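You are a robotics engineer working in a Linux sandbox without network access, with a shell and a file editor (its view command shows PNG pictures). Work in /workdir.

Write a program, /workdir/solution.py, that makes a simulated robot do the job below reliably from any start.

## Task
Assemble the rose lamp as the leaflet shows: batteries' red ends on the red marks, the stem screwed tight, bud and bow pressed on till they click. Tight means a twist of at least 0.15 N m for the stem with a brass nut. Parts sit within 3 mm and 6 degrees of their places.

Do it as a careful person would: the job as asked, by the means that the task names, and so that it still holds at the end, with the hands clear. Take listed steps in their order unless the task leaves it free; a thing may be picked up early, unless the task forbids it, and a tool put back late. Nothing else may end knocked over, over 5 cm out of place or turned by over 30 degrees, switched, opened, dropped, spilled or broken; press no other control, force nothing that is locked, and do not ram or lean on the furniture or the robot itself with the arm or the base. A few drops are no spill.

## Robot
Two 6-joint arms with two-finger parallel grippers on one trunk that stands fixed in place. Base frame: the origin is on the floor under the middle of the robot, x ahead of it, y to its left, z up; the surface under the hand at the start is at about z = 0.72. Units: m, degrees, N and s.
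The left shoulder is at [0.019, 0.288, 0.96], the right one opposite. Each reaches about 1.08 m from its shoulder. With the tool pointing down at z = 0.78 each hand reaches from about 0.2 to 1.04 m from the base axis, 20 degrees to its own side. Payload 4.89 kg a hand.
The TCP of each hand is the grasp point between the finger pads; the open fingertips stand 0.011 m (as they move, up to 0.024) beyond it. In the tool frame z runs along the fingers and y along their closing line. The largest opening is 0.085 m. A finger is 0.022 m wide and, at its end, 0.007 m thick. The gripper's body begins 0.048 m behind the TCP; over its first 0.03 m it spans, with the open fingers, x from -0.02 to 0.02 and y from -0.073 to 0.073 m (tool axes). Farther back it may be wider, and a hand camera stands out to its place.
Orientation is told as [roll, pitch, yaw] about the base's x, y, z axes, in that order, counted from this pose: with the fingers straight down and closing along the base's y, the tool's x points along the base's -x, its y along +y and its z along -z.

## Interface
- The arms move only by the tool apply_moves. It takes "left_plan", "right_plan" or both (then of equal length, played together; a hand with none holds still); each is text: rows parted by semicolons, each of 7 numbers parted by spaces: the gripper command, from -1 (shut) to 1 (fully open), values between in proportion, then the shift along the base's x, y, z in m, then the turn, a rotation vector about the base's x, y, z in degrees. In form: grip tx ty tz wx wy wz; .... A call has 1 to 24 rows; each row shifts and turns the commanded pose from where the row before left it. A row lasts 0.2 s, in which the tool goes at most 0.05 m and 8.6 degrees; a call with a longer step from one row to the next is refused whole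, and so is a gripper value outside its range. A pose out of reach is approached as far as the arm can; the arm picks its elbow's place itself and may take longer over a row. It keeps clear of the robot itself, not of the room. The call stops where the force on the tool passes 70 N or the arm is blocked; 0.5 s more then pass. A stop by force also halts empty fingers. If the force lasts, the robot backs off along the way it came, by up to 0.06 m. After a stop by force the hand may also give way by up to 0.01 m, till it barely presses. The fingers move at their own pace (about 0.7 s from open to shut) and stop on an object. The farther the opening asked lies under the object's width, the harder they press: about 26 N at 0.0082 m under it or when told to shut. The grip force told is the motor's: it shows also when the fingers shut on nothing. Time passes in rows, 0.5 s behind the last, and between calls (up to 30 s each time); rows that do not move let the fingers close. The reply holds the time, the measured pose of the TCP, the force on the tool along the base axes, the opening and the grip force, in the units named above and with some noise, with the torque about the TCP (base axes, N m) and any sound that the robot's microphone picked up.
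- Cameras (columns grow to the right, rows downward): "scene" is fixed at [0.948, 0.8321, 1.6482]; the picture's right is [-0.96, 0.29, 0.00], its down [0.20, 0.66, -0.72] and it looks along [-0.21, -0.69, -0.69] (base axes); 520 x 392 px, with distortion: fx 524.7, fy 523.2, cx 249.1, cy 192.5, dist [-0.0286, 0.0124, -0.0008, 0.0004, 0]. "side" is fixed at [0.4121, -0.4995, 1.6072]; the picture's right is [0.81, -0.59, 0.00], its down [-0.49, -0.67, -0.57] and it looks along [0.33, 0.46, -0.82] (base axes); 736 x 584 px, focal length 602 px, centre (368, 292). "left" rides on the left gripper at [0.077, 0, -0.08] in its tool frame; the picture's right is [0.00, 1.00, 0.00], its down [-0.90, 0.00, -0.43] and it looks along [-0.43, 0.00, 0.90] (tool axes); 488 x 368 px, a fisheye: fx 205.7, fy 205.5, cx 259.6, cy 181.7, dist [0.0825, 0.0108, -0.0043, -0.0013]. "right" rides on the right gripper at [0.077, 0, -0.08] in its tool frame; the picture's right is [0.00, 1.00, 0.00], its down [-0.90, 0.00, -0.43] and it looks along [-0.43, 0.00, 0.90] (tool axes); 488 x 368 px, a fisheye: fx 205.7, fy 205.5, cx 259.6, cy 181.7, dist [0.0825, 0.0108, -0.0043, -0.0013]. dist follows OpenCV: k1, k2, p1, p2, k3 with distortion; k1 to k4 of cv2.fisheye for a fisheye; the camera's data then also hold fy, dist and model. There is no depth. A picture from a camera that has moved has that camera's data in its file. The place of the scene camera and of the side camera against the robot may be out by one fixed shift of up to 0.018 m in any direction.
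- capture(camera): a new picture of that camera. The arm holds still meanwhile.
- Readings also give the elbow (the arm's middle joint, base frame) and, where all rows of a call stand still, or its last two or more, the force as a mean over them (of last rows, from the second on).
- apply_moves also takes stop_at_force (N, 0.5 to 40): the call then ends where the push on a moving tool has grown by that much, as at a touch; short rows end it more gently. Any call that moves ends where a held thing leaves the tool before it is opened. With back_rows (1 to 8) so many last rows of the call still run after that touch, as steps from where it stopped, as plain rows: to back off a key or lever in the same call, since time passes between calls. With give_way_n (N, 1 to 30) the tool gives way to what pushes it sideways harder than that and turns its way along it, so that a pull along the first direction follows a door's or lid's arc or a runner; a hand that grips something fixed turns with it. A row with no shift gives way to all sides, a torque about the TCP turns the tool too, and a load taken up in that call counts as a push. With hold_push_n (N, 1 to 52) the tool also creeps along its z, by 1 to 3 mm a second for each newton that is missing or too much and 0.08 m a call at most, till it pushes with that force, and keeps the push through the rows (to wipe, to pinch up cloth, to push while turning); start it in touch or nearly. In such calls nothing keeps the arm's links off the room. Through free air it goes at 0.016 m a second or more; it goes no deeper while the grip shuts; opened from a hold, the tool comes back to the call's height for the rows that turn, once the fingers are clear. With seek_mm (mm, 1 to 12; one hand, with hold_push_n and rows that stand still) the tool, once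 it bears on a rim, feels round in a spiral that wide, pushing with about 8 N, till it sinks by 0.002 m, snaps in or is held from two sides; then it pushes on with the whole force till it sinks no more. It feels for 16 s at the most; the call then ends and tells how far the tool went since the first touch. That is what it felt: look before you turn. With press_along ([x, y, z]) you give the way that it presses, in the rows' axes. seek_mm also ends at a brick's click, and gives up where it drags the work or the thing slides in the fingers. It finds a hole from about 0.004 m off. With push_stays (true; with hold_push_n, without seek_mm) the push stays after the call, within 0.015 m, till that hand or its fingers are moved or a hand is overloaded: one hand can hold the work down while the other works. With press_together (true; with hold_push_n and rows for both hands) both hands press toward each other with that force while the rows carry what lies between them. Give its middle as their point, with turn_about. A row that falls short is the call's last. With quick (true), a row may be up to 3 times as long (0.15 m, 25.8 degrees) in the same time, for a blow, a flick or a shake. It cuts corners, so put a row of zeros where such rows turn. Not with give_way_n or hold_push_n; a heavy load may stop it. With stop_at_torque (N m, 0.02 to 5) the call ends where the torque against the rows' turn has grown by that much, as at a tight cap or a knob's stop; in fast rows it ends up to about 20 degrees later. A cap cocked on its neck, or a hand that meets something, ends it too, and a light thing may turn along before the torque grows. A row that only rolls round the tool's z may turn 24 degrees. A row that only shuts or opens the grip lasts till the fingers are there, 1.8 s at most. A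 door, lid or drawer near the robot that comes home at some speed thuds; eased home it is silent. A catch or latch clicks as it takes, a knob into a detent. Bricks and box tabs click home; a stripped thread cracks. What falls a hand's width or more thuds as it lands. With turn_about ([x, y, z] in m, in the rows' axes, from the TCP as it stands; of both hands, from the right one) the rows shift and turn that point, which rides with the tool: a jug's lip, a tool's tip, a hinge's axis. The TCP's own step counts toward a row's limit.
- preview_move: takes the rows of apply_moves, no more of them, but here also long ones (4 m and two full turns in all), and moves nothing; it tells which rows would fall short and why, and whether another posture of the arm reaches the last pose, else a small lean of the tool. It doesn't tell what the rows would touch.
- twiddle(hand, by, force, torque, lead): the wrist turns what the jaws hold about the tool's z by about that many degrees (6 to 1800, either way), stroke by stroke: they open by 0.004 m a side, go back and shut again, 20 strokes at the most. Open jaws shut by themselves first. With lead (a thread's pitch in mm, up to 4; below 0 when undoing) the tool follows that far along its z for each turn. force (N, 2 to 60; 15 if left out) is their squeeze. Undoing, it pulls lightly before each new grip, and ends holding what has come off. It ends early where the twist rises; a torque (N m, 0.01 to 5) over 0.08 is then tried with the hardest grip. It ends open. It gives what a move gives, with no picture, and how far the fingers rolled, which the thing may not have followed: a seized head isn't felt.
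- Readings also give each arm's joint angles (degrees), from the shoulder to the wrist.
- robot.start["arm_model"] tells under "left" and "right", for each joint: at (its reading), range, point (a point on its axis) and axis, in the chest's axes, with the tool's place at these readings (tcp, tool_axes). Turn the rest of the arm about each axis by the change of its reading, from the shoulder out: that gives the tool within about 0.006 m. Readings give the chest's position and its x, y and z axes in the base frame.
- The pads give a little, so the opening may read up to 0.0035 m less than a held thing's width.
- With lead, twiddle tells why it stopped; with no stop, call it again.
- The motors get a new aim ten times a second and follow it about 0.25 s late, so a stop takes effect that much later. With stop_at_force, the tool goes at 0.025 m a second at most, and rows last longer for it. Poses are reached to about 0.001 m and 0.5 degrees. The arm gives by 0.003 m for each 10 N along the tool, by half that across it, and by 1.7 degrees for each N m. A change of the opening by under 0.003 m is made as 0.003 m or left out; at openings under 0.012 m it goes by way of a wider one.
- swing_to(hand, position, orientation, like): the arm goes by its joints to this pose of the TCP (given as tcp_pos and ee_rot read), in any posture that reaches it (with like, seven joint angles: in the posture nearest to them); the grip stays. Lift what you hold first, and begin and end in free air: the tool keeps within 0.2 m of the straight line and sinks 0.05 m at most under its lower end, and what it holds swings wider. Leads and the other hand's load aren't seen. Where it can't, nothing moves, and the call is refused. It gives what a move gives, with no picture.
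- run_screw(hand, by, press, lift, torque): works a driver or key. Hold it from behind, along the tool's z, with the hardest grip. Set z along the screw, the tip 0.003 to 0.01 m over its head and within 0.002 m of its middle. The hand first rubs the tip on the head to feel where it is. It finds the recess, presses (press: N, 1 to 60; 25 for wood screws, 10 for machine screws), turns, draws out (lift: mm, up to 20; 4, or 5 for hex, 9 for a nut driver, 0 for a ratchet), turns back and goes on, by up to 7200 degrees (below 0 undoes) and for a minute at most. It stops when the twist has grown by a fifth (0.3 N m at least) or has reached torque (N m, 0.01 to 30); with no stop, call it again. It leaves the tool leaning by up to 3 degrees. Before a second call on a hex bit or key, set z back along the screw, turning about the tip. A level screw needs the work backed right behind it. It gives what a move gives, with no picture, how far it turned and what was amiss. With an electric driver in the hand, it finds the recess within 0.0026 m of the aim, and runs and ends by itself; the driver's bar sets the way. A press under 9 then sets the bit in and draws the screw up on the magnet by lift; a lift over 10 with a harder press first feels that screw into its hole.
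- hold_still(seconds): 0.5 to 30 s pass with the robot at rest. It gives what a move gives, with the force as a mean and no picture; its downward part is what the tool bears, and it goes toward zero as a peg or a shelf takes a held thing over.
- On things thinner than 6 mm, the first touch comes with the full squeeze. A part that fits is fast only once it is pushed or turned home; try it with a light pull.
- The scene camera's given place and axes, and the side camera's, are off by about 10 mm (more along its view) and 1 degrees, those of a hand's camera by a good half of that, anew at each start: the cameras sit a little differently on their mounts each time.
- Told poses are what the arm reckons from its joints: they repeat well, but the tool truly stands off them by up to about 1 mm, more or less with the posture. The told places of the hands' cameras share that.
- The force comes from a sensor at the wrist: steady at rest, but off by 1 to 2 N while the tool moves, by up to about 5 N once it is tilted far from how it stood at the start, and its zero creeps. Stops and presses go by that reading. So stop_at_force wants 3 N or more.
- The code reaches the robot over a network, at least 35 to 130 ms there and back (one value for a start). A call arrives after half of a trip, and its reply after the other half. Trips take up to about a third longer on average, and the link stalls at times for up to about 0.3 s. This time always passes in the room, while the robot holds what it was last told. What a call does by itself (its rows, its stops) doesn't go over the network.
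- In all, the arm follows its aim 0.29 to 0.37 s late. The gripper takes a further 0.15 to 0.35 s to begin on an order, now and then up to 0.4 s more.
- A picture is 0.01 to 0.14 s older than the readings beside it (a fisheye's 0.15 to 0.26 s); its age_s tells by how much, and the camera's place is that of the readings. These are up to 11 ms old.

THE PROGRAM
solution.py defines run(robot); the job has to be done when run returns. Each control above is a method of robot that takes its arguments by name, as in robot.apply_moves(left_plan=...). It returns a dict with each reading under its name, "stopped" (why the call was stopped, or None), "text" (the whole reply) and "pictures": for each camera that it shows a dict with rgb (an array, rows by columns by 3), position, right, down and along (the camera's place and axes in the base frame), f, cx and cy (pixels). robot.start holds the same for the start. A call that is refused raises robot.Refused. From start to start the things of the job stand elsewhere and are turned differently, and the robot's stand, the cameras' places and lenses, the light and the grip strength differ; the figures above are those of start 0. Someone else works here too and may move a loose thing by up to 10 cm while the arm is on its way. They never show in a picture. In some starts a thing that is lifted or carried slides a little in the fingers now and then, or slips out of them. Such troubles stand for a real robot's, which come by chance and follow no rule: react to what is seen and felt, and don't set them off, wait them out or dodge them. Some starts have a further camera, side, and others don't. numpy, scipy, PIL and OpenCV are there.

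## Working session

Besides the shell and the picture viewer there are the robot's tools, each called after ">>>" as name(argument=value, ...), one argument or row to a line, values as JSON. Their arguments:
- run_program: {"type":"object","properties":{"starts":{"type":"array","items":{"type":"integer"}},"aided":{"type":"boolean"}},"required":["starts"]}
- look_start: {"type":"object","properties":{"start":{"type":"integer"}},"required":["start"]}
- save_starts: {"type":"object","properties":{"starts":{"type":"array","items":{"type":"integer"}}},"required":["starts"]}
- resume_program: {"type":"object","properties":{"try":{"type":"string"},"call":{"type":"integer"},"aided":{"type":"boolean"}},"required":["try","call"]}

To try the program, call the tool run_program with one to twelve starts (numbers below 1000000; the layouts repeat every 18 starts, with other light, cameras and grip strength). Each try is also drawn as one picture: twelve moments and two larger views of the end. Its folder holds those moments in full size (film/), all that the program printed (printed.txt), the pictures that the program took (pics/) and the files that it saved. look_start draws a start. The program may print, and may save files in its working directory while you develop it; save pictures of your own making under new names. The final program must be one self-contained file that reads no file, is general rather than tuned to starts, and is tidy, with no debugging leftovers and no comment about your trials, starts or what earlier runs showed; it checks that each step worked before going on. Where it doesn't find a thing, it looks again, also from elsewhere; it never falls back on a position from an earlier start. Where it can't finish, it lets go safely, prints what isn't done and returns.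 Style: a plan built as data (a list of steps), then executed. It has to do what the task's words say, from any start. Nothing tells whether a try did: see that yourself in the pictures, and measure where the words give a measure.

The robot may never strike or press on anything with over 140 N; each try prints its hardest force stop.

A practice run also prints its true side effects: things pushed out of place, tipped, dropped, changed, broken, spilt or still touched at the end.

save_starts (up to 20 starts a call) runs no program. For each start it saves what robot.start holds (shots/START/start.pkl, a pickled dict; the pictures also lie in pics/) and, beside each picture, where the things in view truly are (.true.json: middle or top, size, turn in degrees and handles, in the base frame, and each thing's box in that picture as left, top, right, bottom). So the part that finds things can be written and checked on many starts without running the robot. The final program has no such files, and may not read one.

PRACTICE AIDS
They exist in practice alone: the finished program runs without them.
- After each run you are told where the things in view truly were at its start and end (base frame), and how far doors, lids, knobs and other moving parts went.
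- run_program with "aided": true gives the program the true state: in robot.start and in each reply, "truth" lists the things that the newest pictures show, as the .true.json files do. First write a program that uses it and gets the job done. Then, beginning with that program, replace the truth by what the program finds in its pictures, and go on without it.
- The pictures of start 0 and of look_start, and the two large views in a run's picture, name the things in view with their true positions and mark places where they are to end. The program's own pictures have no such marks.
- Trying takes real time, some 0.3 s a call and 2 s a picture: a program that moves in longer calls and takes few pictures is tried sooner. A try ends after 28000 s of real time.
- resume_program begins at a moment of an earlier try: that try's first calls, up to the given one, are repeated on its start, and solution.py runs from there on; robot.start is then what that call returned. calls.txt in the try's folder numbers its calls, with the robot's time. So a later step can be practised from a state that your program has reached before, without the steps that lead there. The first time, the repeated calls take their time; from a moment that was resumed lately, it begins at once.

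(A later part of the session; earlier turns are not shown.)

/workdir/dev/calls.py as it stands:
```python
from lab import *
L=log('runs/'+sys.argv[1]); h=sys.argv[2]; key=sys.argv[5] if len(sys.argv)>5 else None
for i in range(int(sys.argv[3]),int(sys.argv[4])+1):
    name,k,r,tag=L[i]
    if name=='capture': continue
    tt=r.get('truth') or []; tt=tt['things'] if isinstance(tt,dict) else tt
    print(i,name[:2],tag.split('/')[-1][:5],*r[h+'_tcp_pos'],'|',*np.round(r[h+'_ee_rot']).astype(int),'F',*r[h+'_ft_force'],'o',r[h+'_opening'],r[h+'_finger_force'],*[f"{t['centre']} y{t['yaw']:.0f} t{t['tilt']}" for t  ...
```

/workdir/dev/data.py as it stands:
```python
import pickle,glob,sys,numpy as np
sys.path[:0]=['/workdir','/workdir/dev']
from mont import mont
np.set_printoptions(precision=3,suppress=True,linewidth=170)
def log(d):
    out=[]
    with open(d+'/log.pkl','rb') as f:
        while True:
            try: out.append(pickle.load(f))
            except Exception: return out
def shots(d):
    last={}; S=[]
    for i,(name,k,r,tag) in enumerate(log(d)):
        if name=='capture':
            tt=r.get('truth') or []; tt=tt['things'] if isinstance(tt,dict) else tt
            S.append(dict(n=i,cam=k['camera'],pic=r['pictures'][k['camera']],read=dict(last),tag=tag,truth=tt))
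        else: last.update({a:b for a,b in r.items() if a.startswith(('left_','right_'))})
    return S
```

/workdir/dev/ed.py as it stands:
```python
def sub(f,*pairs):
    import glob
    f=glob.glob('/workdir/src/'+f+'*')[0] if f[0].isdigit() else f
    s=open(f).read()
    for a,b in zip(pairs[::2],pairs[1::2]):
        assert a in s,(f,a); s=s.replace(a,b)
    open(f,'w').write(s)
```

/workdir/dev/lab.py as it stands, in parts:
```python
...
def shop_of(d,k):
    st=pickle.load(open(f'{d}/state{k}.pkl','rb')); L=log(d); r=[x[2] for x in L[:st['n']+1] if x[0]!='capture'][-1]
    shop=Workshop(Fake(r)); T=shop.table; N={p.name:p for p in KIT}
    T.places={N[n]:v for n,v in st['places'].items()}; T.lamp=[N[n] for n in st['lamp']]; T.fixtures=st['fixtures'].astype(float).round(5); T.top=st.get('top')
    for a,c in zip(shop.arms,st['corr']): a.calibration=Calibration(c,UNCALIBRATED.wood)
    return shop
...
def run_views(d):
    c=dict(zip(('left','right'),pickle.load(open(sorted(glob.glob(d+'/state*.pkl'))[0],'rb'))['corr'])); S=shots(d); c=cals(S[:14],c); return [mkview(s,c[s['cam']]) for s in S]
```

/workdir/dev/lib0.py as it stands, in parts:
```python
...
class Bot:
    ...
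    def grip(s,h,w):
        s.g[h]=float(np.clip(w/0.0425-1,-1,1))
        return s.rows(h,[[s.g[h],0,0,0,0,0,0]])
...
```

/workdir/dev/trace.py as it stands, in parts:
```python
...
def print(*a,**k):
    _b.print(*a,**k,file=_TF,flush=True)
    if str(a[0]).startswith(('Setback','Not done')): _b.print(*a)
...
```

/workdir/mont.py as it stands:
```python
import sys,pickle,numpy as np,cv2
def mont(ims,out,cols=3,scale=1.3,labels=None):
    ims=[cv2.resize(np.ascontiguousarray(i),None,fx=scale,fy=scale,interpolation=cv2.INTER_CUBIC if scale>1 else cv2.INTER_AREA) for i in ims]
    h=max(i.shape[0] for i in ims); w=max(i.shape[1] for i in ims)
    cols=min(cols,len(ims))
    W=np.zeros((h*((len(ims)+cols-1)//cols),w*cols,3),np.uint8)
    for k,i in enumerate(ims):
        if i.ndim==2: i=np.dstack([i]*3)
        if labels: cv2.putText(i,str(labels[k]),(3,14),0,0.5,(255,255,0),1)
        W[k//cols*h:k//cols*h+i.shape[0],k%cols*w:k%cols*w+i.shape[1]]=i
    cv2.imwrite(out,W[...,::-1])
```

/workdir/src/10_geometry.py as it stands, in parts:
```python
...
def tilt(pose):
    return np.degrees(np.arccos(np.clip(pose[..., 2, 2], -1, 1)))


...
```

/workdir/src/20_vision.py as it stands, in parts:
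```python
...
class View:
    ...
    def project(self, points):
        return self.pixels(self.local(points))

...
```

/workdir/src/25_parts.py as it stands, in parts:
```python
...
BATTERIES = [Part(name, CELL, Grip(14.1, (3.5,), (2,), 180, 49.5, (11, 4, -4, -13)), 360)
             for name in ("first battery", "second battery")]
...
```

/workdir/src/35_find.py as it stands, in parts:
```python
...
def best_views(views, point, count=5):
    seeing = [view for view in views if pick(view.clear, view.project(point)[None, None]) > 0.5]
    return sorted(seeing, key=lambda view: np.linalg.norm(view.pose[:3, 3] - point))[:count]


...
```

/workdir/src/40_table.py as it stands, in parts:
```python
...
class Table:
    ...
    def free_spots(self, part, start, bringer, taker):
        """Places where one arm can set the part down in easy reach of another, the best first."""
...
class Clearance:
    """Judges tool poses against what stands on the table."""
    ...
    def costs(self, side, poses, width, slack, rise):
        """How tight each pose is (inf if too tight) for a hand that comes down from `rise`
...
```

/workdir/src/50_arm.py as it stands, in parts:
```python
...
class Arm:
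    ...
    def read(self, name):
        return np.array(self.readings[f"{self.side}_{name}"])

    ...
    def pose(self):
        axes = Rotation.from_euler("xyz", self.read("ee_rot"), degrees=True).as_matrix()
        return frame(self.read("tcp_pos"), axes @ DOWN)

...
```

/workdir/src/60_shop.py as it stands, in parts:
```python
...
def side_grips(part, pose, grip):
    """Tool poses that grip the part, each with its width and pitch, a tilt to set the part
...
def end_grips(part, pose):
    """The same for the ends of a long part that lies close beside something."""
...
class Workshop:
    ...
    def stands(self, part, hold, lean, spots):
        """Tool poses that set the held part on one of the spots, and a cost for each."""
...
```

>>> run_program(
  starts=[70,65,66,62,59],
  aided=true,
)

```text
start 70: the program ran to its end; ended at 2076 s after 1041 calls; force stops 0; side effects: none; picture: runs/051_start70/film.png
truly, at the start (base frame, m): round lamp base middle [0.753, 0.07, 0.745], turned 179.0 degrees; white battery with a red end middle [0.595, 0.382, 0.727], turned -125.0 degrees; white battery with a red end middle [0.618, 0.196, 0.727], turned 86.0 degrees; moss green cover middle [0.831, -0.18, 0.729], turned 70.0 degrees; sleeve with two leaves middle [0.902, 0.413, 0.737], turned -34.0 degrees; pale green calyx middle [0.777, 0.36, 0.738], turned 98.0 degrees; wide red petal cup middle [0.646, 0.106, 0.74], turned -144.0 degrees; narrow pink petal cup middle [0.697, 0.394, 0.739], turned 101.0 degrees; clear dome middle [0.676, -0.204, 0.813], turned -94.0 degrees; stem with a brass nut middle [0.591, 0.274, 0.728], turned -169.0 degrees; cream light bud middle [0.83, 0.273, 0.729], turned 81.0 degrees; purple rosette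 bow middle [0.691, -0.101, 0.732], turned 150.0 degrees; folded teal t-shirt middle [0.7, -0.422, 0.751], turned -89.0 degrees; yellow posy middle [0.68, 0.455, 0.754], turned -90.0 degrees; gold grooved post middle [0.735, 0.455, 0.812], turned -180.0 degrees; folded teal t-shirt middle [0.704, -0.429, 0.73], turned -91.0 degrees
truly, at the end (base frame, m): round lamp base middle [0.753, 0.069, 0.745], turned 176.0 degrees; white battery with a red end middle [0.755, 0.097, 0.735], turned 176.0 degrees; white battery with a red end middle [0.751, 0.041, 0.735], turned -4.0 degrees; moss green cover middle [0.753, 0.069, 0.752], turned 80.0 degrees; sleeve with two leaves middle [0.753, 0.069, 0.791], turned -35.0 degrees; pale green calyx middle [0.754, 0.067, 0.816], turned -57.0 degrees; wide red petal cup middle [0.753, 0.069, 0.839], turned -124.0 degrees; narrow pink petal cup middle [0.754, 0.069, 0.849], turned 83.0 degrees; clear dome middle [0.753, 0.068, 0.84], turned -19.0 degrees; stem with a brass nut middle [0.753, 0.069, 0.803], turned -122.0 degrees; cream light bud middle [0.753, 0.069, 0.861], turned -148.0 degrees; purple rosette bow middle [0.753, 0.068, 0.939], turned 88.0 degrees; white name card middle [0.62, 0.495, 0.745], turned -90.0 degrees; yellow posy middle [0.68, 0.535, 0.754], turned -90.0 degrees; yellow posy middle [0.68, 0.455, 0.754], turned -90.0 degrees; gold grooved post middle [0.735, 0.535, 0.812], turned -180.0 degrees
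Setback at 'slide the calyx on': the calyx slipped out of the fingers.
Setback at 'slide the calyx on': the calyx slipped out of the fingers.

start 65: the program ran to its end; ended at 2186 s after 1068 calls; force stops 0; side effects: none; picture: runs/051_start65/film.png
truly, at the start (base frame, m): round lamp base middle [0.881, -0.101, 0.745], turned -91.0 degrees; white battery with a red end middle [0.681, -0.002, 0.727], turned -76.0 degrees; white battery with a red end middle [0.78, -0.03, 0.727], turned -134.0 degrees; moss green cover middle [0.895, -0.25, 0.729], turned -90.0 degrees; sleeve with two leaves middle [0.791, 0.096, 0.747], turned 118.0 degrees; pale green calyx middle [0.691, 0.169, 0.728], turned 154.0 degrees; wide red petal cup middle [0.875, 0.153, 0.747], turned 149.0 degrees; narrow pink petal cup middle [0.709, 0.078, 0.739], turned 132.0 degrees; clear dome middle [0.756, -0.317, 0.813], turned 168.0 degrees; stem with a brass nut middle [0.89, 0.278, 0.728], turned 177.0 degrees; cream light bud middle [0.763, 0.22, 0.739], turned -88.0 degrees; purple rosette bow middle [0.774, -0.166, 0.732], turned 85.0 degrees; yellow posy middle [0.78, 0.305, 0.754], turned -90.0 degrees; gold grooved post middle [0.835, 0.305, 0.812], turned -180.0 degrees; white name card middle [0.72, 0.345, 0.745], turned -90.0 degrees; yellow posy middle [0.78, 0.385, 0.754], turned -90.0 degrees
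truly, at the end (base frame, m): round lamp base middle [0.882, -0.099, 0.745], turned -101.0 degrees; white battery with a red end middle [0.854, -0.094, 0.735], turned -101.0 degrees; white battery with a red end middle [0.91, -0.104, 0.735], turned 78.0 degrees; moss green cover middle [0.883, -0.099, 0.752], turned -87.0 degrees; sleeve with two leaves middle [0.882, -0.099, 0.791], turned 125.0 degrees; pale green calyx middle [0.88, -0.1, 0.816], turned -171.0 degrees; wide red petal cup middle [0.882, -0.099, 0.839], turned -168.0 degrees; narrow pink petal cup middle [0.882, -0.099, 0.849], turned 39.0 degrees; clear dome middle [0.883, -0.099, 0.84], turned 22.0 degrees; stem with a brass nut middle [0.882, -0.099, 0.803], turned 74.0 degrees; cream light bud middle [0.882, -0.099, 0.861], turned 177.0 degrees; purple rosette bow middle [0.883, -0.099, 0.939], turned -48.0 degrees; pink flower crown middle [0.72, 0.55, 0.751], turned -90.0 degrees; white name card middle [0.72, 0.345, 0.745], turned -90.0 degrees; yellow posy middle [0.78, 0.385, 0.754], turned -90.0 degrees
Setback at 'screw the stem on': something is in the way of the stem.
Setback at 'screw the stem on': something is in the way of the stem.
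Setback at 'press the bud on': the bud has moved.
Setback at 'press the bow on': the bow has slid in the fingers.

start 66: the program ran to its end; ended at 2708 s after 1394 calls; force stops 0; side effects: none; picture: runs/051_start66/film.png
truly, at the start (base frame, m): round lamp base middle [0.8, -0.19, 0.745], turned -90.0 degrees; white battery with a red end middle [0.644, -0.151, 0.727], turned 98.0 degrees; white battery with a red end middle [0.674, -0.438, 0.727], turned 117.0 degrees; moss green cover middle [0.862, -0.328, 0.729], turned 2.0 degrees; sleeve with two leaves middle [0.925, 0.166, 0.737], turned 62.0 degrees; pale green calyx middle [0.656, 0.121, 0.728], turned -102.0 degrees; wide red petal cup middle [0.756, 0.061, 0.747], turned -91.0 degrees; narrow pink petal cup middle [0.664, -0.003, 0.739], turned -60.0 degrees; clear dome middle [0.774, -0.466, 0.813], turned 169.0 degrees; stem with a brass nut middle [0.737, -0.033, 0.742], turned -76.0 degrees; cream light bud middle [0.867, -0.1, 0.729], turned 72.0 degrees; purple rosette bow middle [0.746, -0.318, 0.732], turned -66.0 degrees; yellow posy middle [0.73, 0.205, 0.754], turned -90.0 degrees; gold grooved post middle [0.785, 0.205, 0.812], turned -180.0 degrees; white name card middle [0.67, 0.245, 0.745], turned -90.0 degrees; yellow posy middle [0.73, 0.285, 0.754], turned -90.0 degrees
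truly, at the end (base frame, m): round lamp base middle [0.799, -0.194, 0.745], turned -98.0 degrees; white battery with a red end middle [0.771, -0.19, 0.735], turned -98.0 degrees; white battery with a red end middle [0.827, -0.198, 0.735], turned 82.0 degrees; moss green cover middle [0.798, -0.194, 0.752], turned 6.0 degrees; sleeve with two leaves middle [0.799, -0.194, 0.791], turned 8.0 degrees; pale green calyx middle [0.797, -0.195, 0.816], turned -127.0 degrees; wide red petal cup middle [0.799, -0.194, 0.839], turned -83.0 degrees; narrow pink petal cup middle [0.799, -0.194, 0.849], turned -82.0 degrees; clear dome middle [0.746, -0.455, 0.774], turned 146.0 degrees; stem with a brass nut middle [0.799, -0.194, 0.803], turned 128.0 degrees; cream light bud middle [0.799, -0.194, 0.861], turned -123.0 degrees; purple rosette bow middle [0.746, -0.318, 0.732], turned -66.0 degrees; pink flower crown middle [0.67, 0.45, 0.751], turned -90.0 degrees; red lettered panel middle [0.668, 0.705, 0.759], turned -90.0 degrees; white name card middle [0.67, 0.245, 0.745], turned -90.0 degrees; folded teal t-shirt middle [0.75, -0.672, 0.751], turned -89.0 degrees
Setback at 'put the dome on': the dome slipped out of the fingers.
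Setback at 'put the dome on': the dome was not found.
Setback at 'put the dome on': the dome was not found.
Setback at 'put the dome on': the dome was not found.
Setback at 'put the dome on': the dome was not found.
Setback at 'put the dome on': the dome was not found.
Setback at 'put the dome on': the dome was not found.
Setback at 'put the dome on': the dome was not found.
Setback at 'put the dome on': the dome was not found.
Setback at 'put the dome on': the dome was not found.
Not done: put the dome on; press the bow on.

start 62: the program ran to its end; ended at 1935 s after 983 calls; force stops 0; side effects: none; picture: runs/051_start62/film.png
truly, at the start (base frame, m): round lamp base middle [0.77, -0.049, 0.745], turned -92.0 degrees; white battery with a red end middle [0.644, -0.169, 0.727], turned -143.0 degrees; white battery with a red end middle [0.701, 0.066, 0.727], turned 87.0 degrees; moss green cover middle [0.845, -0.2, 0.729], turned -90.0 degrees; sleeve with two leaves middle [0.663, 0.151, 0.737], turned 93.0 degrees; pale green calyx middle [0.627, -0.035, 0.728], turned -94.0 degrees; wide red petal cup middle [0.654, 0.24, 0.737], turned -174.0 degrees; narrow pink petal cup middle [0.764, 0.142, 0.749], turned -134.0 degrees; clear dome middle [0.73, -0.285, 0.813], turned -90.0 degrees; stem with a brass nut middle [0.891, -0.022, 0.728], turned 148.0 degrees; cream light bud middle [0.607, 0.132, 0.729], turned 169.0 degrees; purple rosette bow middle [0.633, -0.241, 0.732], turned -80.0 degrees; gold grooved post middle [0.785, 0.355, 0.812], turned -180.0 degrees; yellow posy middle [0.73, 0.355, 0.754], turned -90.0 degrees; white name card middle [0.67, 0.395, 0.745], turned -90.0 degrees; gold grooved post middle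 [0.785, 0.435, 0.812], turned -180.0 degrees
truly, at the end (base frame, m): round lamp base middle [0.77, -0.045, 0.745], turned -95.0 degrees; white battery with a red end middle [0.742, -0.043, 0.735], turned -96.0 degrees; white battery with a red end middle [0.797, -0.048, 0.735], turned 85.0 degrees; moss green cover middle [0.769, -0.045, 0.752], turned -77.0 degrees; sleeve with two leaves middle [0.769, -0.046, 0.791], turned 140.0 degrees; pale green calyx middle [0.771, -0.047, 0.816], turned -52.0 degrees; wide red petal cup middle [0.77, -0.045, 0.839], turned -156.0 degrees; narrow pink petal cup middle [0.769, -0.046, 0.849], turned -82.0 degrees; clear dome middle [0.768, -0.044, 0.84], turned -141.0 degrees; stem with a brass nut middle [0.77, -0.045, 0.803], turned 113.0 degrees; cream light bud middle [0.77, -0.045, 0.861], turned -97.0 degrees; purple rosette bow middle [0.768, -0.044, 0.939], turned -93.0 degrees; pink flower crown middle [0.67, 0.6, 0.751], turned -90.0 degrees; white name card middle [0.67, 0.395, 0.745], turned -90.0 degrees; yellow posy middle [0.73, 0.435, 0.754], turned -90.0 degrees; folded teal t-shirt middle [0.75, -0.522, 0.751], turned -89.0 degrees
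Setback at 'screw the stem on': something stands on the spot for the stem.

start 59: the program ran to its end; ended at 482 s after 285 calls; force stops 0; side effects: none; picture: runs/051_start59/film.png
truly, at the start (base frame, m): round lamp base middle [0.764, -0.031, 0.745], turned -85.0 degrees; white battery with a red end middle [0.689, -0.047, 0.727], turned -105.0 degrees; white battery with a red end middle [0.843, 0.084, 0.727], turned 85.0 degrees; moss green cover middle [0.754, -0.284, 0.729], turned -20.0 degrees; sleeve with two leaves middle [0.593, 0.077, 0.737], turned -109.0 degrees; pale green calyx middle [0.65, 0.077, 0.729], turned 101.0 degrees; wide red petal cup middle [0.936, 0.322, 0.737], turned 166.0 degrees; narrow pink petal cup middle [0.606, 0.274, 0.739], turned -9.0 degrees; clear dome middle [0.61, -0.29, 0.813], turned -93.0 degrees; stem with a brass nut middle [0.755, 0.12, 0.738], turned 177.0 degrees; cream light bud middle [0.832, 0.211, 0.729], turned -29.0 degrees; purple rosette bow middle [0.632, -0.182, 0.732], turned -20.0 degrees; gold grooved post middle [0.735, 0.355, 0.812], turned -180.0 degrees; yellow posy middle [0.68, 0.355, 0.754], turned -90.0 degrees; white name card middle [0.62, 0.395, 0.745], turned -90.0 degrees; gold grooved post middle [0.735, 0.435, 0.812], turned -180.0 degrees
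truly, at the end (base frame, m): round lamp base middle [0.764, -0.031, 0.745], turned -84.0 degrees; white battery with a red end middle [0.693, -0.047, 0.727], turned -97.0 degrees; white battery with a red end middle [0.736, -0.034, 0.735], turned -84.0 degrees; moss green cover middle [0.754, -0.284, 0.729], turned -20.0 degrees; sleeve with two leaves middle [0.593, 0.077, 0.737], turned -109.0 degrees; pale green calyx middle [0.65, 0.077, 0.729], turned 101.0 degrees; wide red petal cup middle [0.936, 0.322, 0.737], turned 166.0 degrees; narrow pink petal cup middle [0.606, 0.274, 0.739], turned -9.0 degrees; clear dome middle [0.61, -0.29, 0.813], turned -93.0 degrees; stem with a brass nut middle [0.755, 0.12, 0.738], turned 177.0 degrees; cream light bud middle [0.832, 0.211, 0.729], turned -29.0 degrees; purple rosette bow middle [0.632, -0.182, 0.732], turned -20.0 degrees; pink flower crown middle [0.62, 0.6, 0.751], turned -90.0 degrees; white name card middle [0.62, 0.395, 0.745], turned -90.0 degrees; yellow posy middle [0.68, 0.435, 0.754], turned -90.0 degrees; gold grooved post middle [0.735, 0.435, 0.812], turned -180.0 degrees
Setback at 'lay in the second battery': the fingers did not close well on the second battery.
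Setback at 'lay in the second battery': no hand can get at the second battery.
Setback at 'lay in the second battery': no hand can get at the second battery.
Setback at 'lay in the second battery': no hand can get at the second battery.
Setback at 'lay in the second battery': no hand can get at the second battery.
Setback at 'lay in the second battery': no hand can get at the second battery.
Setback at 'lay in the second battery': no hand can get at the second battery.
Setback at 'lay in the second battery': no hand can get at the second battery.
Setback at 'lay in the second battery': no hand can get at the second battery.
Setback at 'lay in the second battery': no hand can get at the second battery.
Not done: lay in the second battery; put the cover in; screw the stem on; tighten the stem; slide the leaf sleeve on; slide the calyx on; slide the red cup on; slide the pink cup on; press the bud on; put the dome on; press the bow on.
```

```bash
cd /workdir; cat > keep <<'E'
#!/bin/bash
for f in runs/$1*/log.pkl; do [ $(stat -c %s $f) -gt 38000000 ] && split -b 38000000 -d $f $f. && rm $f; done; true
E
chmod +x keep; ./keep 051; ./py - <<'E'
from ed import sub
sub('/workdir/dev/data.py',"""    with open(d+'/log.pkl','rb') as f:""","""    import io
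    with io.BytesIO(b''.join(open(x,'rb').read() for x in sorted(glob.glob(d+'/log.pkl*')))) as f:""")
E
echo "## 66"; X=zzz W=200 ./tl 051_start66 "Done: press the bud" | head -14; echo "## 59"; W=200 ./tl 051_start59 "Done: lay in the first" | head -12; echo "## 70"; W=200 X="sight\|feel False" ./tl 051_start70 "Done: slide the leaf" "Done: slide the calyx"; df -h /workdir | tail -1
```

```text
## 66
Done: press the bud on.
 883 locate dome [ 0.7747 -0.466 0.813 ] tilt 0 | err [0.7 0. 0. ] 0
 883 grasp right direct tilt 0 open 0.038 roll 7 cost 0.00
 896 took 0.0216 seen-hold [-0.3 0. -0. ]
 >> 897 1830.5 ['heard: thud', 'stopped in row 15 (right hand): the held thing left the tool; the commanded pose is now the measured one']
Setback at 'put the dome on': the dome slipped out of the fingers.
Setback at 'put the dome on': the dome was not found.
 969 survey missing ['dome']
Setback at 'put the dome on': the dome was not found.
 1029 survey missing ['dome']
Setback at 'put the dome on': the dome was not found.
 1089 survey missing ['dome']
Setback at 'put the dome on': the dome was not found.
 1149 survey missing ['dome']
## 59
Done: lay in the first battery.
 155 sight base [ 0.7647 -0.0325 0.745 ] tilt 0 | err [ 0.7 -1.5 0. ] 0 cam [ 0. -0.01 0.22] a 0.62
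 164 locate second battery [ 0.6896 -0.0474 0.7267] tilt 0 | err [-0.4 -0.4 -0.3] 67 yaw -104.5/-105.0
 164 grasp right relay lean 0 tilt 10 open 0.022 roll -60 cost 0.63
Setback at 'lay in the second battery': the fingers did not close well on the second battery.
 178 sight base [ 0.7645 -0.0323 0.745 ] tilt 0 | err [ 0.5 -1.3 0. ] 0 cam [-0. 0. 0.22] a 0.68
 187 locate second battery [ 0.6929 -0.0474 0.7267] tilt 0 | err [-0.1 -0.4 -0.3] 112 yaw -96.7/-97.0
Setback at 'lay in the second battery': no hand can get at the second battery.
 190 sight base [ 0.7646 -0.0324 0.745 ] tilt 0 | err [ 0.6 -1.4 0. ] 0 cam [-0. 0.01 0.22] a 0.60
 199 locate second battery [ 0.6928 -0.0473 0.7267] tilt 0 | err [-0.2 -0.3 -0.3] 112 yaw -96.6/-97.0
Setback at 'lay in the second battery': no hand can get at the second battery.
 202 sight base [ 0.7647 -0.0322 0.745 ] tilt 0 | err [ 0.7 -1.2 0. ] 0 cam [-0. 0.01 0.22] a 0.58
## 70
Done: slide the leaf sleeve on.
 444 locate calyx [0.7775 0.3573 0.7373] tilt 0 | err [ 0.5 -2.7 -0.7] 0
 444 grasp left relay lean 0 tilt 0 open 0.060 roll 34 cost 0.01
 456 took 0.0435 seen-hold [-0.3 -0.1 0. ]
 >> 460 1012.3 ['stopped in row 6 (left hand): the held thing left the tool; the commanded pose is now the measured one']
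Setback at 'slide the calyx on': the calyx slipped out of the fingers.
 480 locate calyx [0.8959 0.4685 0.7278] tilt 179 | err [-1.1 -2.5 -0.2] 180
 480 grasp left relay lean 179 tilt 20 open 0.062 roll -15 cost 0.00
 492 took 0.046 seen-hold [-0.5 0.4 -0.2]
 503 feel True [ 0.3 0.3 10.3] [ 0.8 -0.1 0. ]
 505 put [0.85 0.39 0.818] tilt 19
 514 locate calyx [0.8524 0.3963 0.7276] tilt 179 | err [ 1.4 -1.7 -0.4] 180
 514 grasp left relay lean 179 tilt 20 open 0.062 roll 4 cost 0.20
 526 took 0.046 seen-hold [-0.6 -0.3 0.2]
 535 feel True [-0.7 -0.2 9.7] [0.8 0.3 1.7]
 537 put [0.842 0.346 0.817] tilt 20
 546 locate calyx [0.8479 0.3448 0.7276] tilt 180 | err [ 0.9 -2.2 -0.4] 180
 546 grasp left relay lean 180 tilt 20 open 0.062 roll 18 cost 0.00
 558 took 0.046 seen-hold [-0.6 0. 0.2]
 567 feel True [-0.7 -0.2 9.5] [0.9 0. 0.8]
 569 put [0.601 0.323 0.816] tilt 20
 578 locate calyx [0.6079 0.3207 0.7277] tilt 179 | err [ 0.9 -2.3 -0.3] 180
 578 grasp left relay lean 77 tilt 45 open 0.062 roll 18 cost 0.00
 590 took 0.046 seen-hold [-0.1 1.5 0.1]
 >> 591 1246.5 ['stopped in row 14 (left hand): the held thing left the tool; the commanded pose is now the measured one']
Setback at 'slide the calyx on': the calyx slipped out of the fingers.
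 611 locate calyx [0.5908 0.2081 0.7275] tilt 0 | err [-1.2 1.1 -0.5] 0
 611 grasp left direct tilt 0 open 0.060 roll 13 cost 0.00
 624 took 0.0435 seen-hold [-0.1 0. -0. ]
 held calyx [0.8143 0.0263 0.9196] tilt 0 | err [-1.7 2.3 -0.4] 7
 634 feel True [-0.5 -0.8 38.8] [-1. -1.1 -1.4]
 639 feel True [ 0.3 0. 40.2] [-0.2 -0.2 0.6]
 642 feel True [ 0.3 0.1 40.1] [ 0.3 -1.2 0.5]
 647 feel True [-0. -0.6 31.3] [ 0. -0.5 1.1]
 652 feel True [-0.2 -0.1 31.6] [ 1.2 -0.1 0.8]
 657 feel True [ 0.1 0.1 31.5] [0.8 0.5 0.5]
 662 feel True [-0. -0.1 31.6] [0.8 0.2 0.5]
 675 feel True [-0. 0.6 5.2] [0.3 0.4 0.9]
 676 secure True excess -1.8
 676 == t 1380.8 real 1573 cpu 51
Done: slide the calyx on.
/dev/vda        252G  3.5G   78G   5% /
```

```bash
cd /workdir; ./py dev/calls.py 051_start66 right 892 899 dome; ./py dev/calls.py 051_start70 left 455 462 calyx; ./py dev/calls.py 051_start70 left 589 593 calyx;  ./py dev/calls.py 051_start70 left 622 634 calyx; grep -h "slipped\|has slid" runs/0{37,38,39,40,45,51}*/printed.txt | sed 's/.*: //' | sort | uniq -c; grep -l "slipped\|has slid" runs/0{37,38,39,40,45,51}*/printed.txt | tr '\n' ' '; ls -d runs/0{37,38,39,40,45,51}*/trace.txt | wc -l
```

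```text
892 ap feel 0.7749 -0.4664 0.9085 | 0 0 -22 F 1.2 0.6 1.1 o 0.0381 0.1 [0.774, -0.466, 0.813] y169 t0
893 ap take 0.7749 -0.4664 0.9085 | 0 0 -22 F 1.0 0.6 0.7 o 0.0216 39.1 [0.774, -0.466, 0.813] y169 t0
894 ho take 0.7749 -0.4664 0.9085 | 0 0 -22 F 1.1 0.4 0.8 o 0.0216 40.2 [0.774, -0.466, 0.813] y169 t0
896 ap take 0.775 -0.4663 0.9277 | 0 0 -22 F 0.6 0.4 -0.8 o 0.0216 39.9 [0.774, -0.466, 0.832] y169 t0
897 ap sight 0.8148 -0.3467 1.0927 | 0 0 -21 F 0.5 0.5 0.7 o 0.0 32.5 [0.746, -0.455, 0.774] y146 t90
898 ho sight 0.8147 -0.3469 1.0927 | 0 0 -21 F 0.5 0.7 0.7 o 0.0 32.1 [0.746, -0.455, 0.774] y146 t90
899 ap sight 0.8147 -0.3469 1.0927 | 0 0 -21 F 0.0 0.8 0.7 o 0.0259 0.0 [0.746, -0.455, 0.774] y146 t90
456 ap take 0.7772 0.3548 0.7743 | 0 0 -28 F -0.6 -0.3 0.0 o 0.0435 29.6 [0.777, 0.36, 0.758] y98 t1
457 ap put_d 0.9498 0.4467 0.8106 | 0 0 -28 F -0.3 -0.5 0.8 o 0.0435 29.7 [0.949, 0.451, 0.794] y97 t1
458 ho put_d 0.9498 0.4467 0.8106 | 0 0 -28 F 0.0 -0.1 0.9 o 0.0435 29.4 [0.949, 0.451, 0.794] y97 t1
460 ap put_d 0.8865 0.4787 0.8032 | 0 0 -24 F 0.4 -0.1 0.1 o 0.0 4.6 [0.897, 0.471, 0.728] y66 t180
461 ho put_d 0.8864 0.4788 0.8034 | 0 0 -24 F -0.1 -0.4 0.0 o 0.0 22.0 [0.897, 0.471, 0.728] y66 t180
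462 ap put_d 0.8864 0.4788 0.8034 | 0 0 -24 F 0.0 -0.3 0.4 o 0.0477 0.0 [0.897, 0.471, 0.728] y66 t180
590 ap take 0.5949 0.3241 0.7668 | 1 -44 -13 F 1.1 0.4 1.3 o 0.046 29.6 [0.608, 0.323, 0.748] y95 t180
591 ap put_d 0.6835 0.2491 0.8398 | 0 0 -15 F 0.0 -0.3 0.5 o 0.0344 0.1 [0.591, 0.209, 0.73] y-22 t18
592 ho put_d 0.6833 0.2492 0.8399 | 0 0 -15 F -0.1 -0.4 0.3 o 0.0 24.1 [0.592, 0.207, 0.728] y-39 t0
593 ap put_d 0.6833 0.2492 0.8399 | 0 0 -15 F 0.2 -0.4 0.3 o 0.0471 0.1 [0.592, 0.207, 0.728] y-39 t0
623 ap take 0.5896 0.2057 0.7629 | 0 0 -21 F -0.1 -0.4 -0.3 o 0.0435 29.9 [0.592, 0.206, 0.747] y-39 t0
624 ap take 0.5913 0.2062 0.763 | 0 0 -21 F 0.0 -0.9 -0.1 o 0.0435 29.8 [0.593, 0.207, 0.747] y-39 t0
625 ap sight 0.8135 0.0242 0.9352 | 0 0 -36 F -0.4 -0.1 0.0 o 0.0428 28.2 [0.816, 0.024, 0.92] y-53 t7
626 ho sight 0.8135 0.0243 0.9354 | 0 0 -36 F -0.3 -0.6 0.1 o 0.0428 28.5 [0.816, 0.024, 0.92] y-53 t7
628 ap carry 0.751 0.0674 0.881 | 0 0 -39 F -0.1 -0.6 -0.3 o 0.0428 28.5 [0.754, 0.067, 0.865] y-56 t7
629 ap carry 0.751 0.0673 0.881 | 0 0 -39 F -0.2 -0.8 -0.3 o 0.0428 28.2 [0.754, 0.067, 0.865] y-56 t7
630 ap carry 0.7505 0.0679 0.8803 | 0 0 -39 F -0.6 -0.9 0.0 o 0.0428 28.3 [0.753, 0.068, 0.865] y-56 t7
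631 ap carry 0.7507 0.0676 0.8812 | 0 0 -39 F -0.1 -0.9 -0.2 o 0.0428 28.0 [0.753, 0.068, 0.866] y-56 t7
632 ho carry 0.7507 0.0676 0.8812 | 0 0 -39 F -0.2 -1.1 -0.2 o 0.0428 27.7 [0.753, 0.068, 0.866] y-56 t7
634 ap feel 0.7503 0.0668 0.8611 | 0 0 -39 F -1.0 -1.1 -1.4 o 0.0428 27.5 [0.753, 0.067, 0.846] y-56 t7
      1 the bow has slid in the fingers.
      6 the bud has slid in the fingers.
      4 the calyx has slid in the fingers.
      6 the calyx slipped out of the fingers.
      1 the cover slipped out of the fingers.
      3 the dome slipped out of the fingers.
      2 the first battery has slid in the fingers.
      4 the first battery slipped out of the fingers.
      1 the leaf sleeve has slid in the fingers.
      1 the pink cup has slid in the fingers.
      1 the second battery has slid in the fingers.
      1 the stem has slid in the fingers.
      3 the stem slipped out of the fingers.
runs/037_start0/printed.txt runs/037_start1/printed.txt runs/037_start6/printed.txt runs/038_start0/printed.txt runs/038_start11/printed.txt runs/038_start4/printed.txt runs/038_start7/printed.txt runs/038_start8/printed.txt runs/039_start14/printed.txt runs/039_start15/printed.txt runs/039_start3/printed.txt runs/039_start4/printed.txt runs/040_start11/printed.txt runs/040_start2/printed.txt runs/045_start36/printed.txt runs/045_start43/printed.txt runs/045_start51/printed.txt runs/051_start65/printed.txt runs/051_start66/printed.txt runs/051_start70/printed.txt 50
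```

```bash
cd /workdir; cat > dev/e26.py <<'E'
from lab import *
V={v.s['n']:v for v in run_views('runs/051_start66')}
ns=[min(V,key=lambda n:abs(n-k)) for k in (895,902,905)]
A=[V[n].rgb for n in ns]; del V
V={v.s['n']:v for v in run_views('runs/051_start59')}
ns=[min(V,key=lambda n:abs(n-k)) for k in (161,171,184)]
cv2.imwrite('v/a.png',np.vstack([np.hstack(A),np.hstack([V[n].rgb for n in ns])])[...,::-1])
E
./py dev/e26.py; ./py dev/calls.py 051_start59 right 169 176 batt
```

```text
169 ap take 0.6822 -0.075 0.7746 | 0 -10 76 F 0.4 0.0 -0.2 o 0.022 0.1 [0.69, -0.047, 0.727] y-105 t67 [0.736, -0.034, 0.735] y-84 t0
170 ho take 0.6822 -0.075 0.7746 | 0 -10 76 F 0.2 -0.1 -0.1 o 0.022 0.0 [0.69, -0.047, 0.727] y-105 t67 [0.736, -0.034, 0.735] y-84 t0
172 ap feel 0.6821 -0.0751 0.7497 | 0 -10 76 F 0.2 0.0 0.3 o 0.022 0.0 [0.69, -0.047, 0.727] y-105 t67 [0.736, -0.034, 0.735] y-84 t0
173 ap take 0.683 -0.0753 0.7564 | 0 -10 76 F 0.2 -0.5 1.2 o 0.0 34.7 [0.692, -0.047, 0.727] y-100 t91 [0.736, -0.034, 0.735] y-84 t0
174 ap take 0.6831 -0.0752 0.7559 | 0 -10 76 F 0.4 -0.4 0.1 o 0.022 0.0 [0.693, -0.047, 0.727] y-97 t112 [0.736, -0.034, 0.735] y-84 t0
175 ap take 0.6831 -0.075 0.7818 | 0 -10 76 F 0.4 0.0 -0.4 o 0.022 0.1 [0.693, -0.047, 0.727] y-97 t112 [0.736, -0.034, 0.735] y-84 t0
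176 ap sight 0.7652 0.0448 0.8598 | 0 0 90 F 0.0 0.0 -0.2 o 0.022 0.1 [0.693, -0.047, 0.727] y-97 t112 [0.736, -0.034, 0.735] y-84 t0
```

View /workdir/v/a.png

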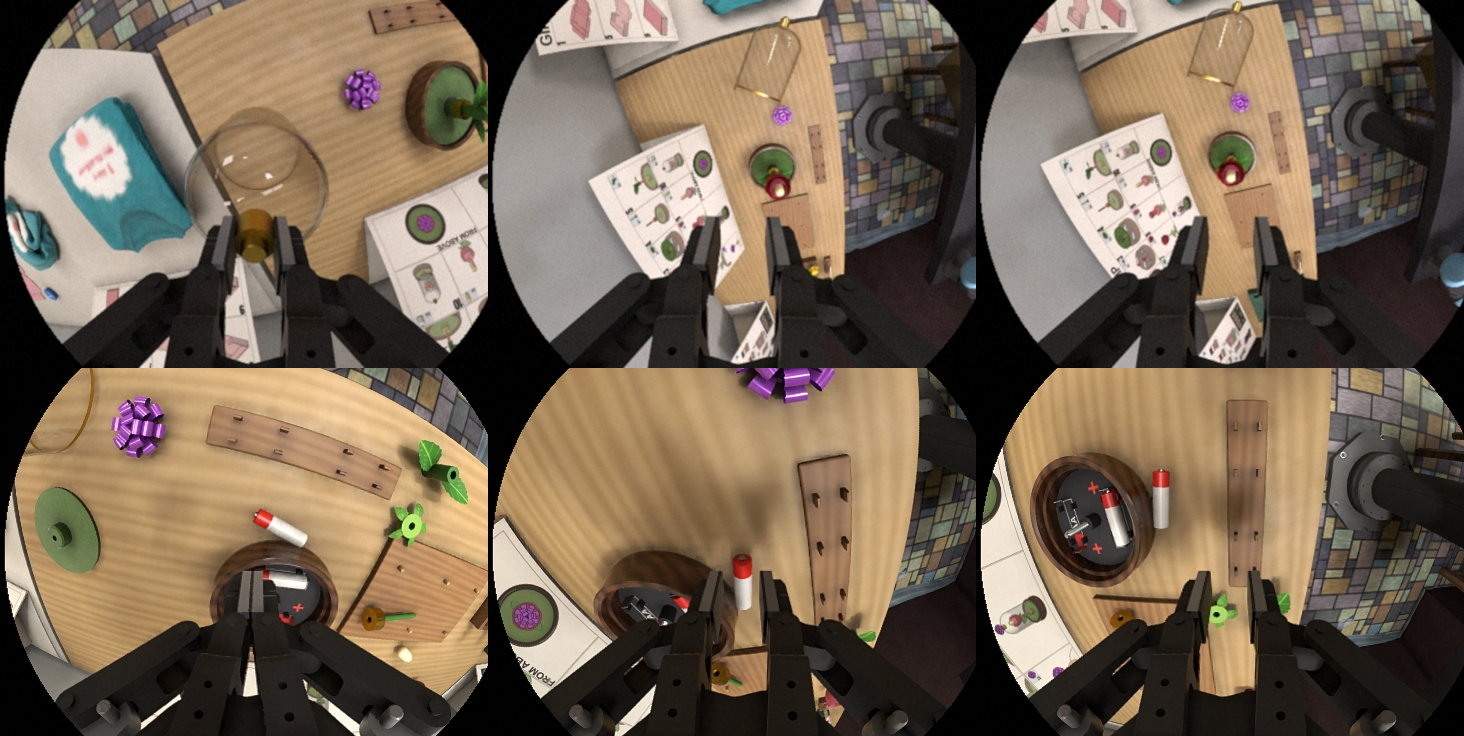

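```bash
cd /workdir; cat > dev/e27.py <<'E'
from lab import *
L=log('runs/051_start59')
print(L[173][1]); print([x for x in L[173][2]['text'].split('\n') if not x.startswith(('left','chest'))])
shop=shop_of('runs/051_start59',2); T=shop.table; P=BATTERIES[1]; pose=T.places[P]; C=Clearance(T,[P])
for G,w in ((list(side_grips(P,pose,P.grip)),0.0141),(list(end_grips(P,pose)),0.0495)):
    tools=np.array([x[0] for x in G])
    for a in shop.arms:
        c=C.costs(a.side,tools,w,0.004,0.026); print(w,a.side,np.sort(c)[:8])
        if np.isfinite(c.min()):
            i=c.argmin(); hold=np.linalg.inv(tools[i])@pose; st=shop.stands(P,hold,0,T.free_spots(P,pose[:3,3],a,shop.fitter)); print(np.sort(C.costs(a.side,st[0],w,0.014,0.07))[:3], tilt(pose), pose[2,3])
E
./py dev/e27.py
```

```text
{'right_plan': '-1.000000 0.000000 0.000000 0.000000 0.000000 0.000000 0.000000'}
['time: 331.1', 'right_tcp_pos: [0.683, -0.0753, 0.7564]', 'right_ee_rot: [0.0, -10.2, 75.5]', 'right_ft_force: [0.2, -0.5, 1.2]', 'right_mean force: [-0.17, -1.06, 5.89]', 'right_moment: [0.02, 0.03, 0.03]', 'right_opening: 0.0', 'right_finger_force: 34.7', 'right_joint angles: [15.0, 44.1, 0.0, 91.4, 140.6, 81.1, -60.1]', 'right_elbow: [0.3441, -0.3359, 1.2651]', "right joints allow a turn about the tool's z of: [230.0, -110.0]", 'stopped in row 1 (right hand): the held thing left the tool; the commanded pose is now the measured one']
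0.0141 left [inf inf inf inf inf inf inf inf]
0.0141 right [inf inf inf inf inf inf inf inf]
0.0495 left [inf inf inf inf inf inf inf inf]
0.0495 right [inf inf inf inf inf inf inf inf]
```

```bash
cd /workdir; ./py - <<'E'
from ed import sub
sub('25','(11, 4, -4, -13)','(11, 4, -4, 35)')
sub('60','(grip.bites[0] - bite + abs(skew)) / 15 + 3 * (grip is part.spare)','(abs(grip.bites[0] - bite) + abs(skew)) / 15\n                cost += 3 * (grip is part.spare)',
'(11, 6, 16))','(11, 6, 16, 2.5, 19.5))',
'+ abs(11 - bite) / 15','+ ((11 - bite) / 8) ** 2')
E
./py dev/e27.py | tail -6; cat > dev/e28.py <<'E'
from lab import *
V=[v for v in run_views('runs/051_start66') if 899<v.s['n']<970]
P=np.array([0.746,-0.455,0.774]); ims=[]
for v in best_views(V,P,6):
    c=v.project(P); r=0.125/np.linalg.norm(v.pose[:3,3]-P)*215; k=200/r
    ims.append(cv2.warpAffine(v.rgb,np.array([[k,0,200-k*c[0]],[0,k,200-k*c[1]]]),(400,400),flags=cv2.INTER_CUBIC))
cv2.imwrite('v/a.png',np.vstack([np.hstack(ims[:3]),np.hstack(ims[3:])])[...,::-1])
pickle.dump([(v.picture,v.tool,v.opening,v.calibration.mount,v.calibration.wood) for v in V],open('dev/dome_views.pkl','wb'))
print([t for t in V[1].s['truth'] if 'dome' in t['name']])
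E
./py dev/e28.py
```

```text
0.0141 left [inf inf inf inf inf inf inf inf]
0.0141 right [inf inf inf inf inf inf inf inf]
0.0495 left [3.104 3.104 3.104 3.104 3.332 3.333 3.334 3.336]
[0.002 0.003 0.008] 8.103656777193907e-05 0.7198000000007427
0.0495 right [3.107 3.317   inf   inf   inf   inf   inf   inf]
[0. 0. 0.] 8.103656777193907e-05 0.7198000000007427
[{'name': 'clear dome', 'centre': [0.746, -0.455, 0.774], 'size': [0.107, 0.107, 0.186], 'yaw': 146.0, 'tilt': 90, 'foot_top_z': [0.699, 0.848]}]
```

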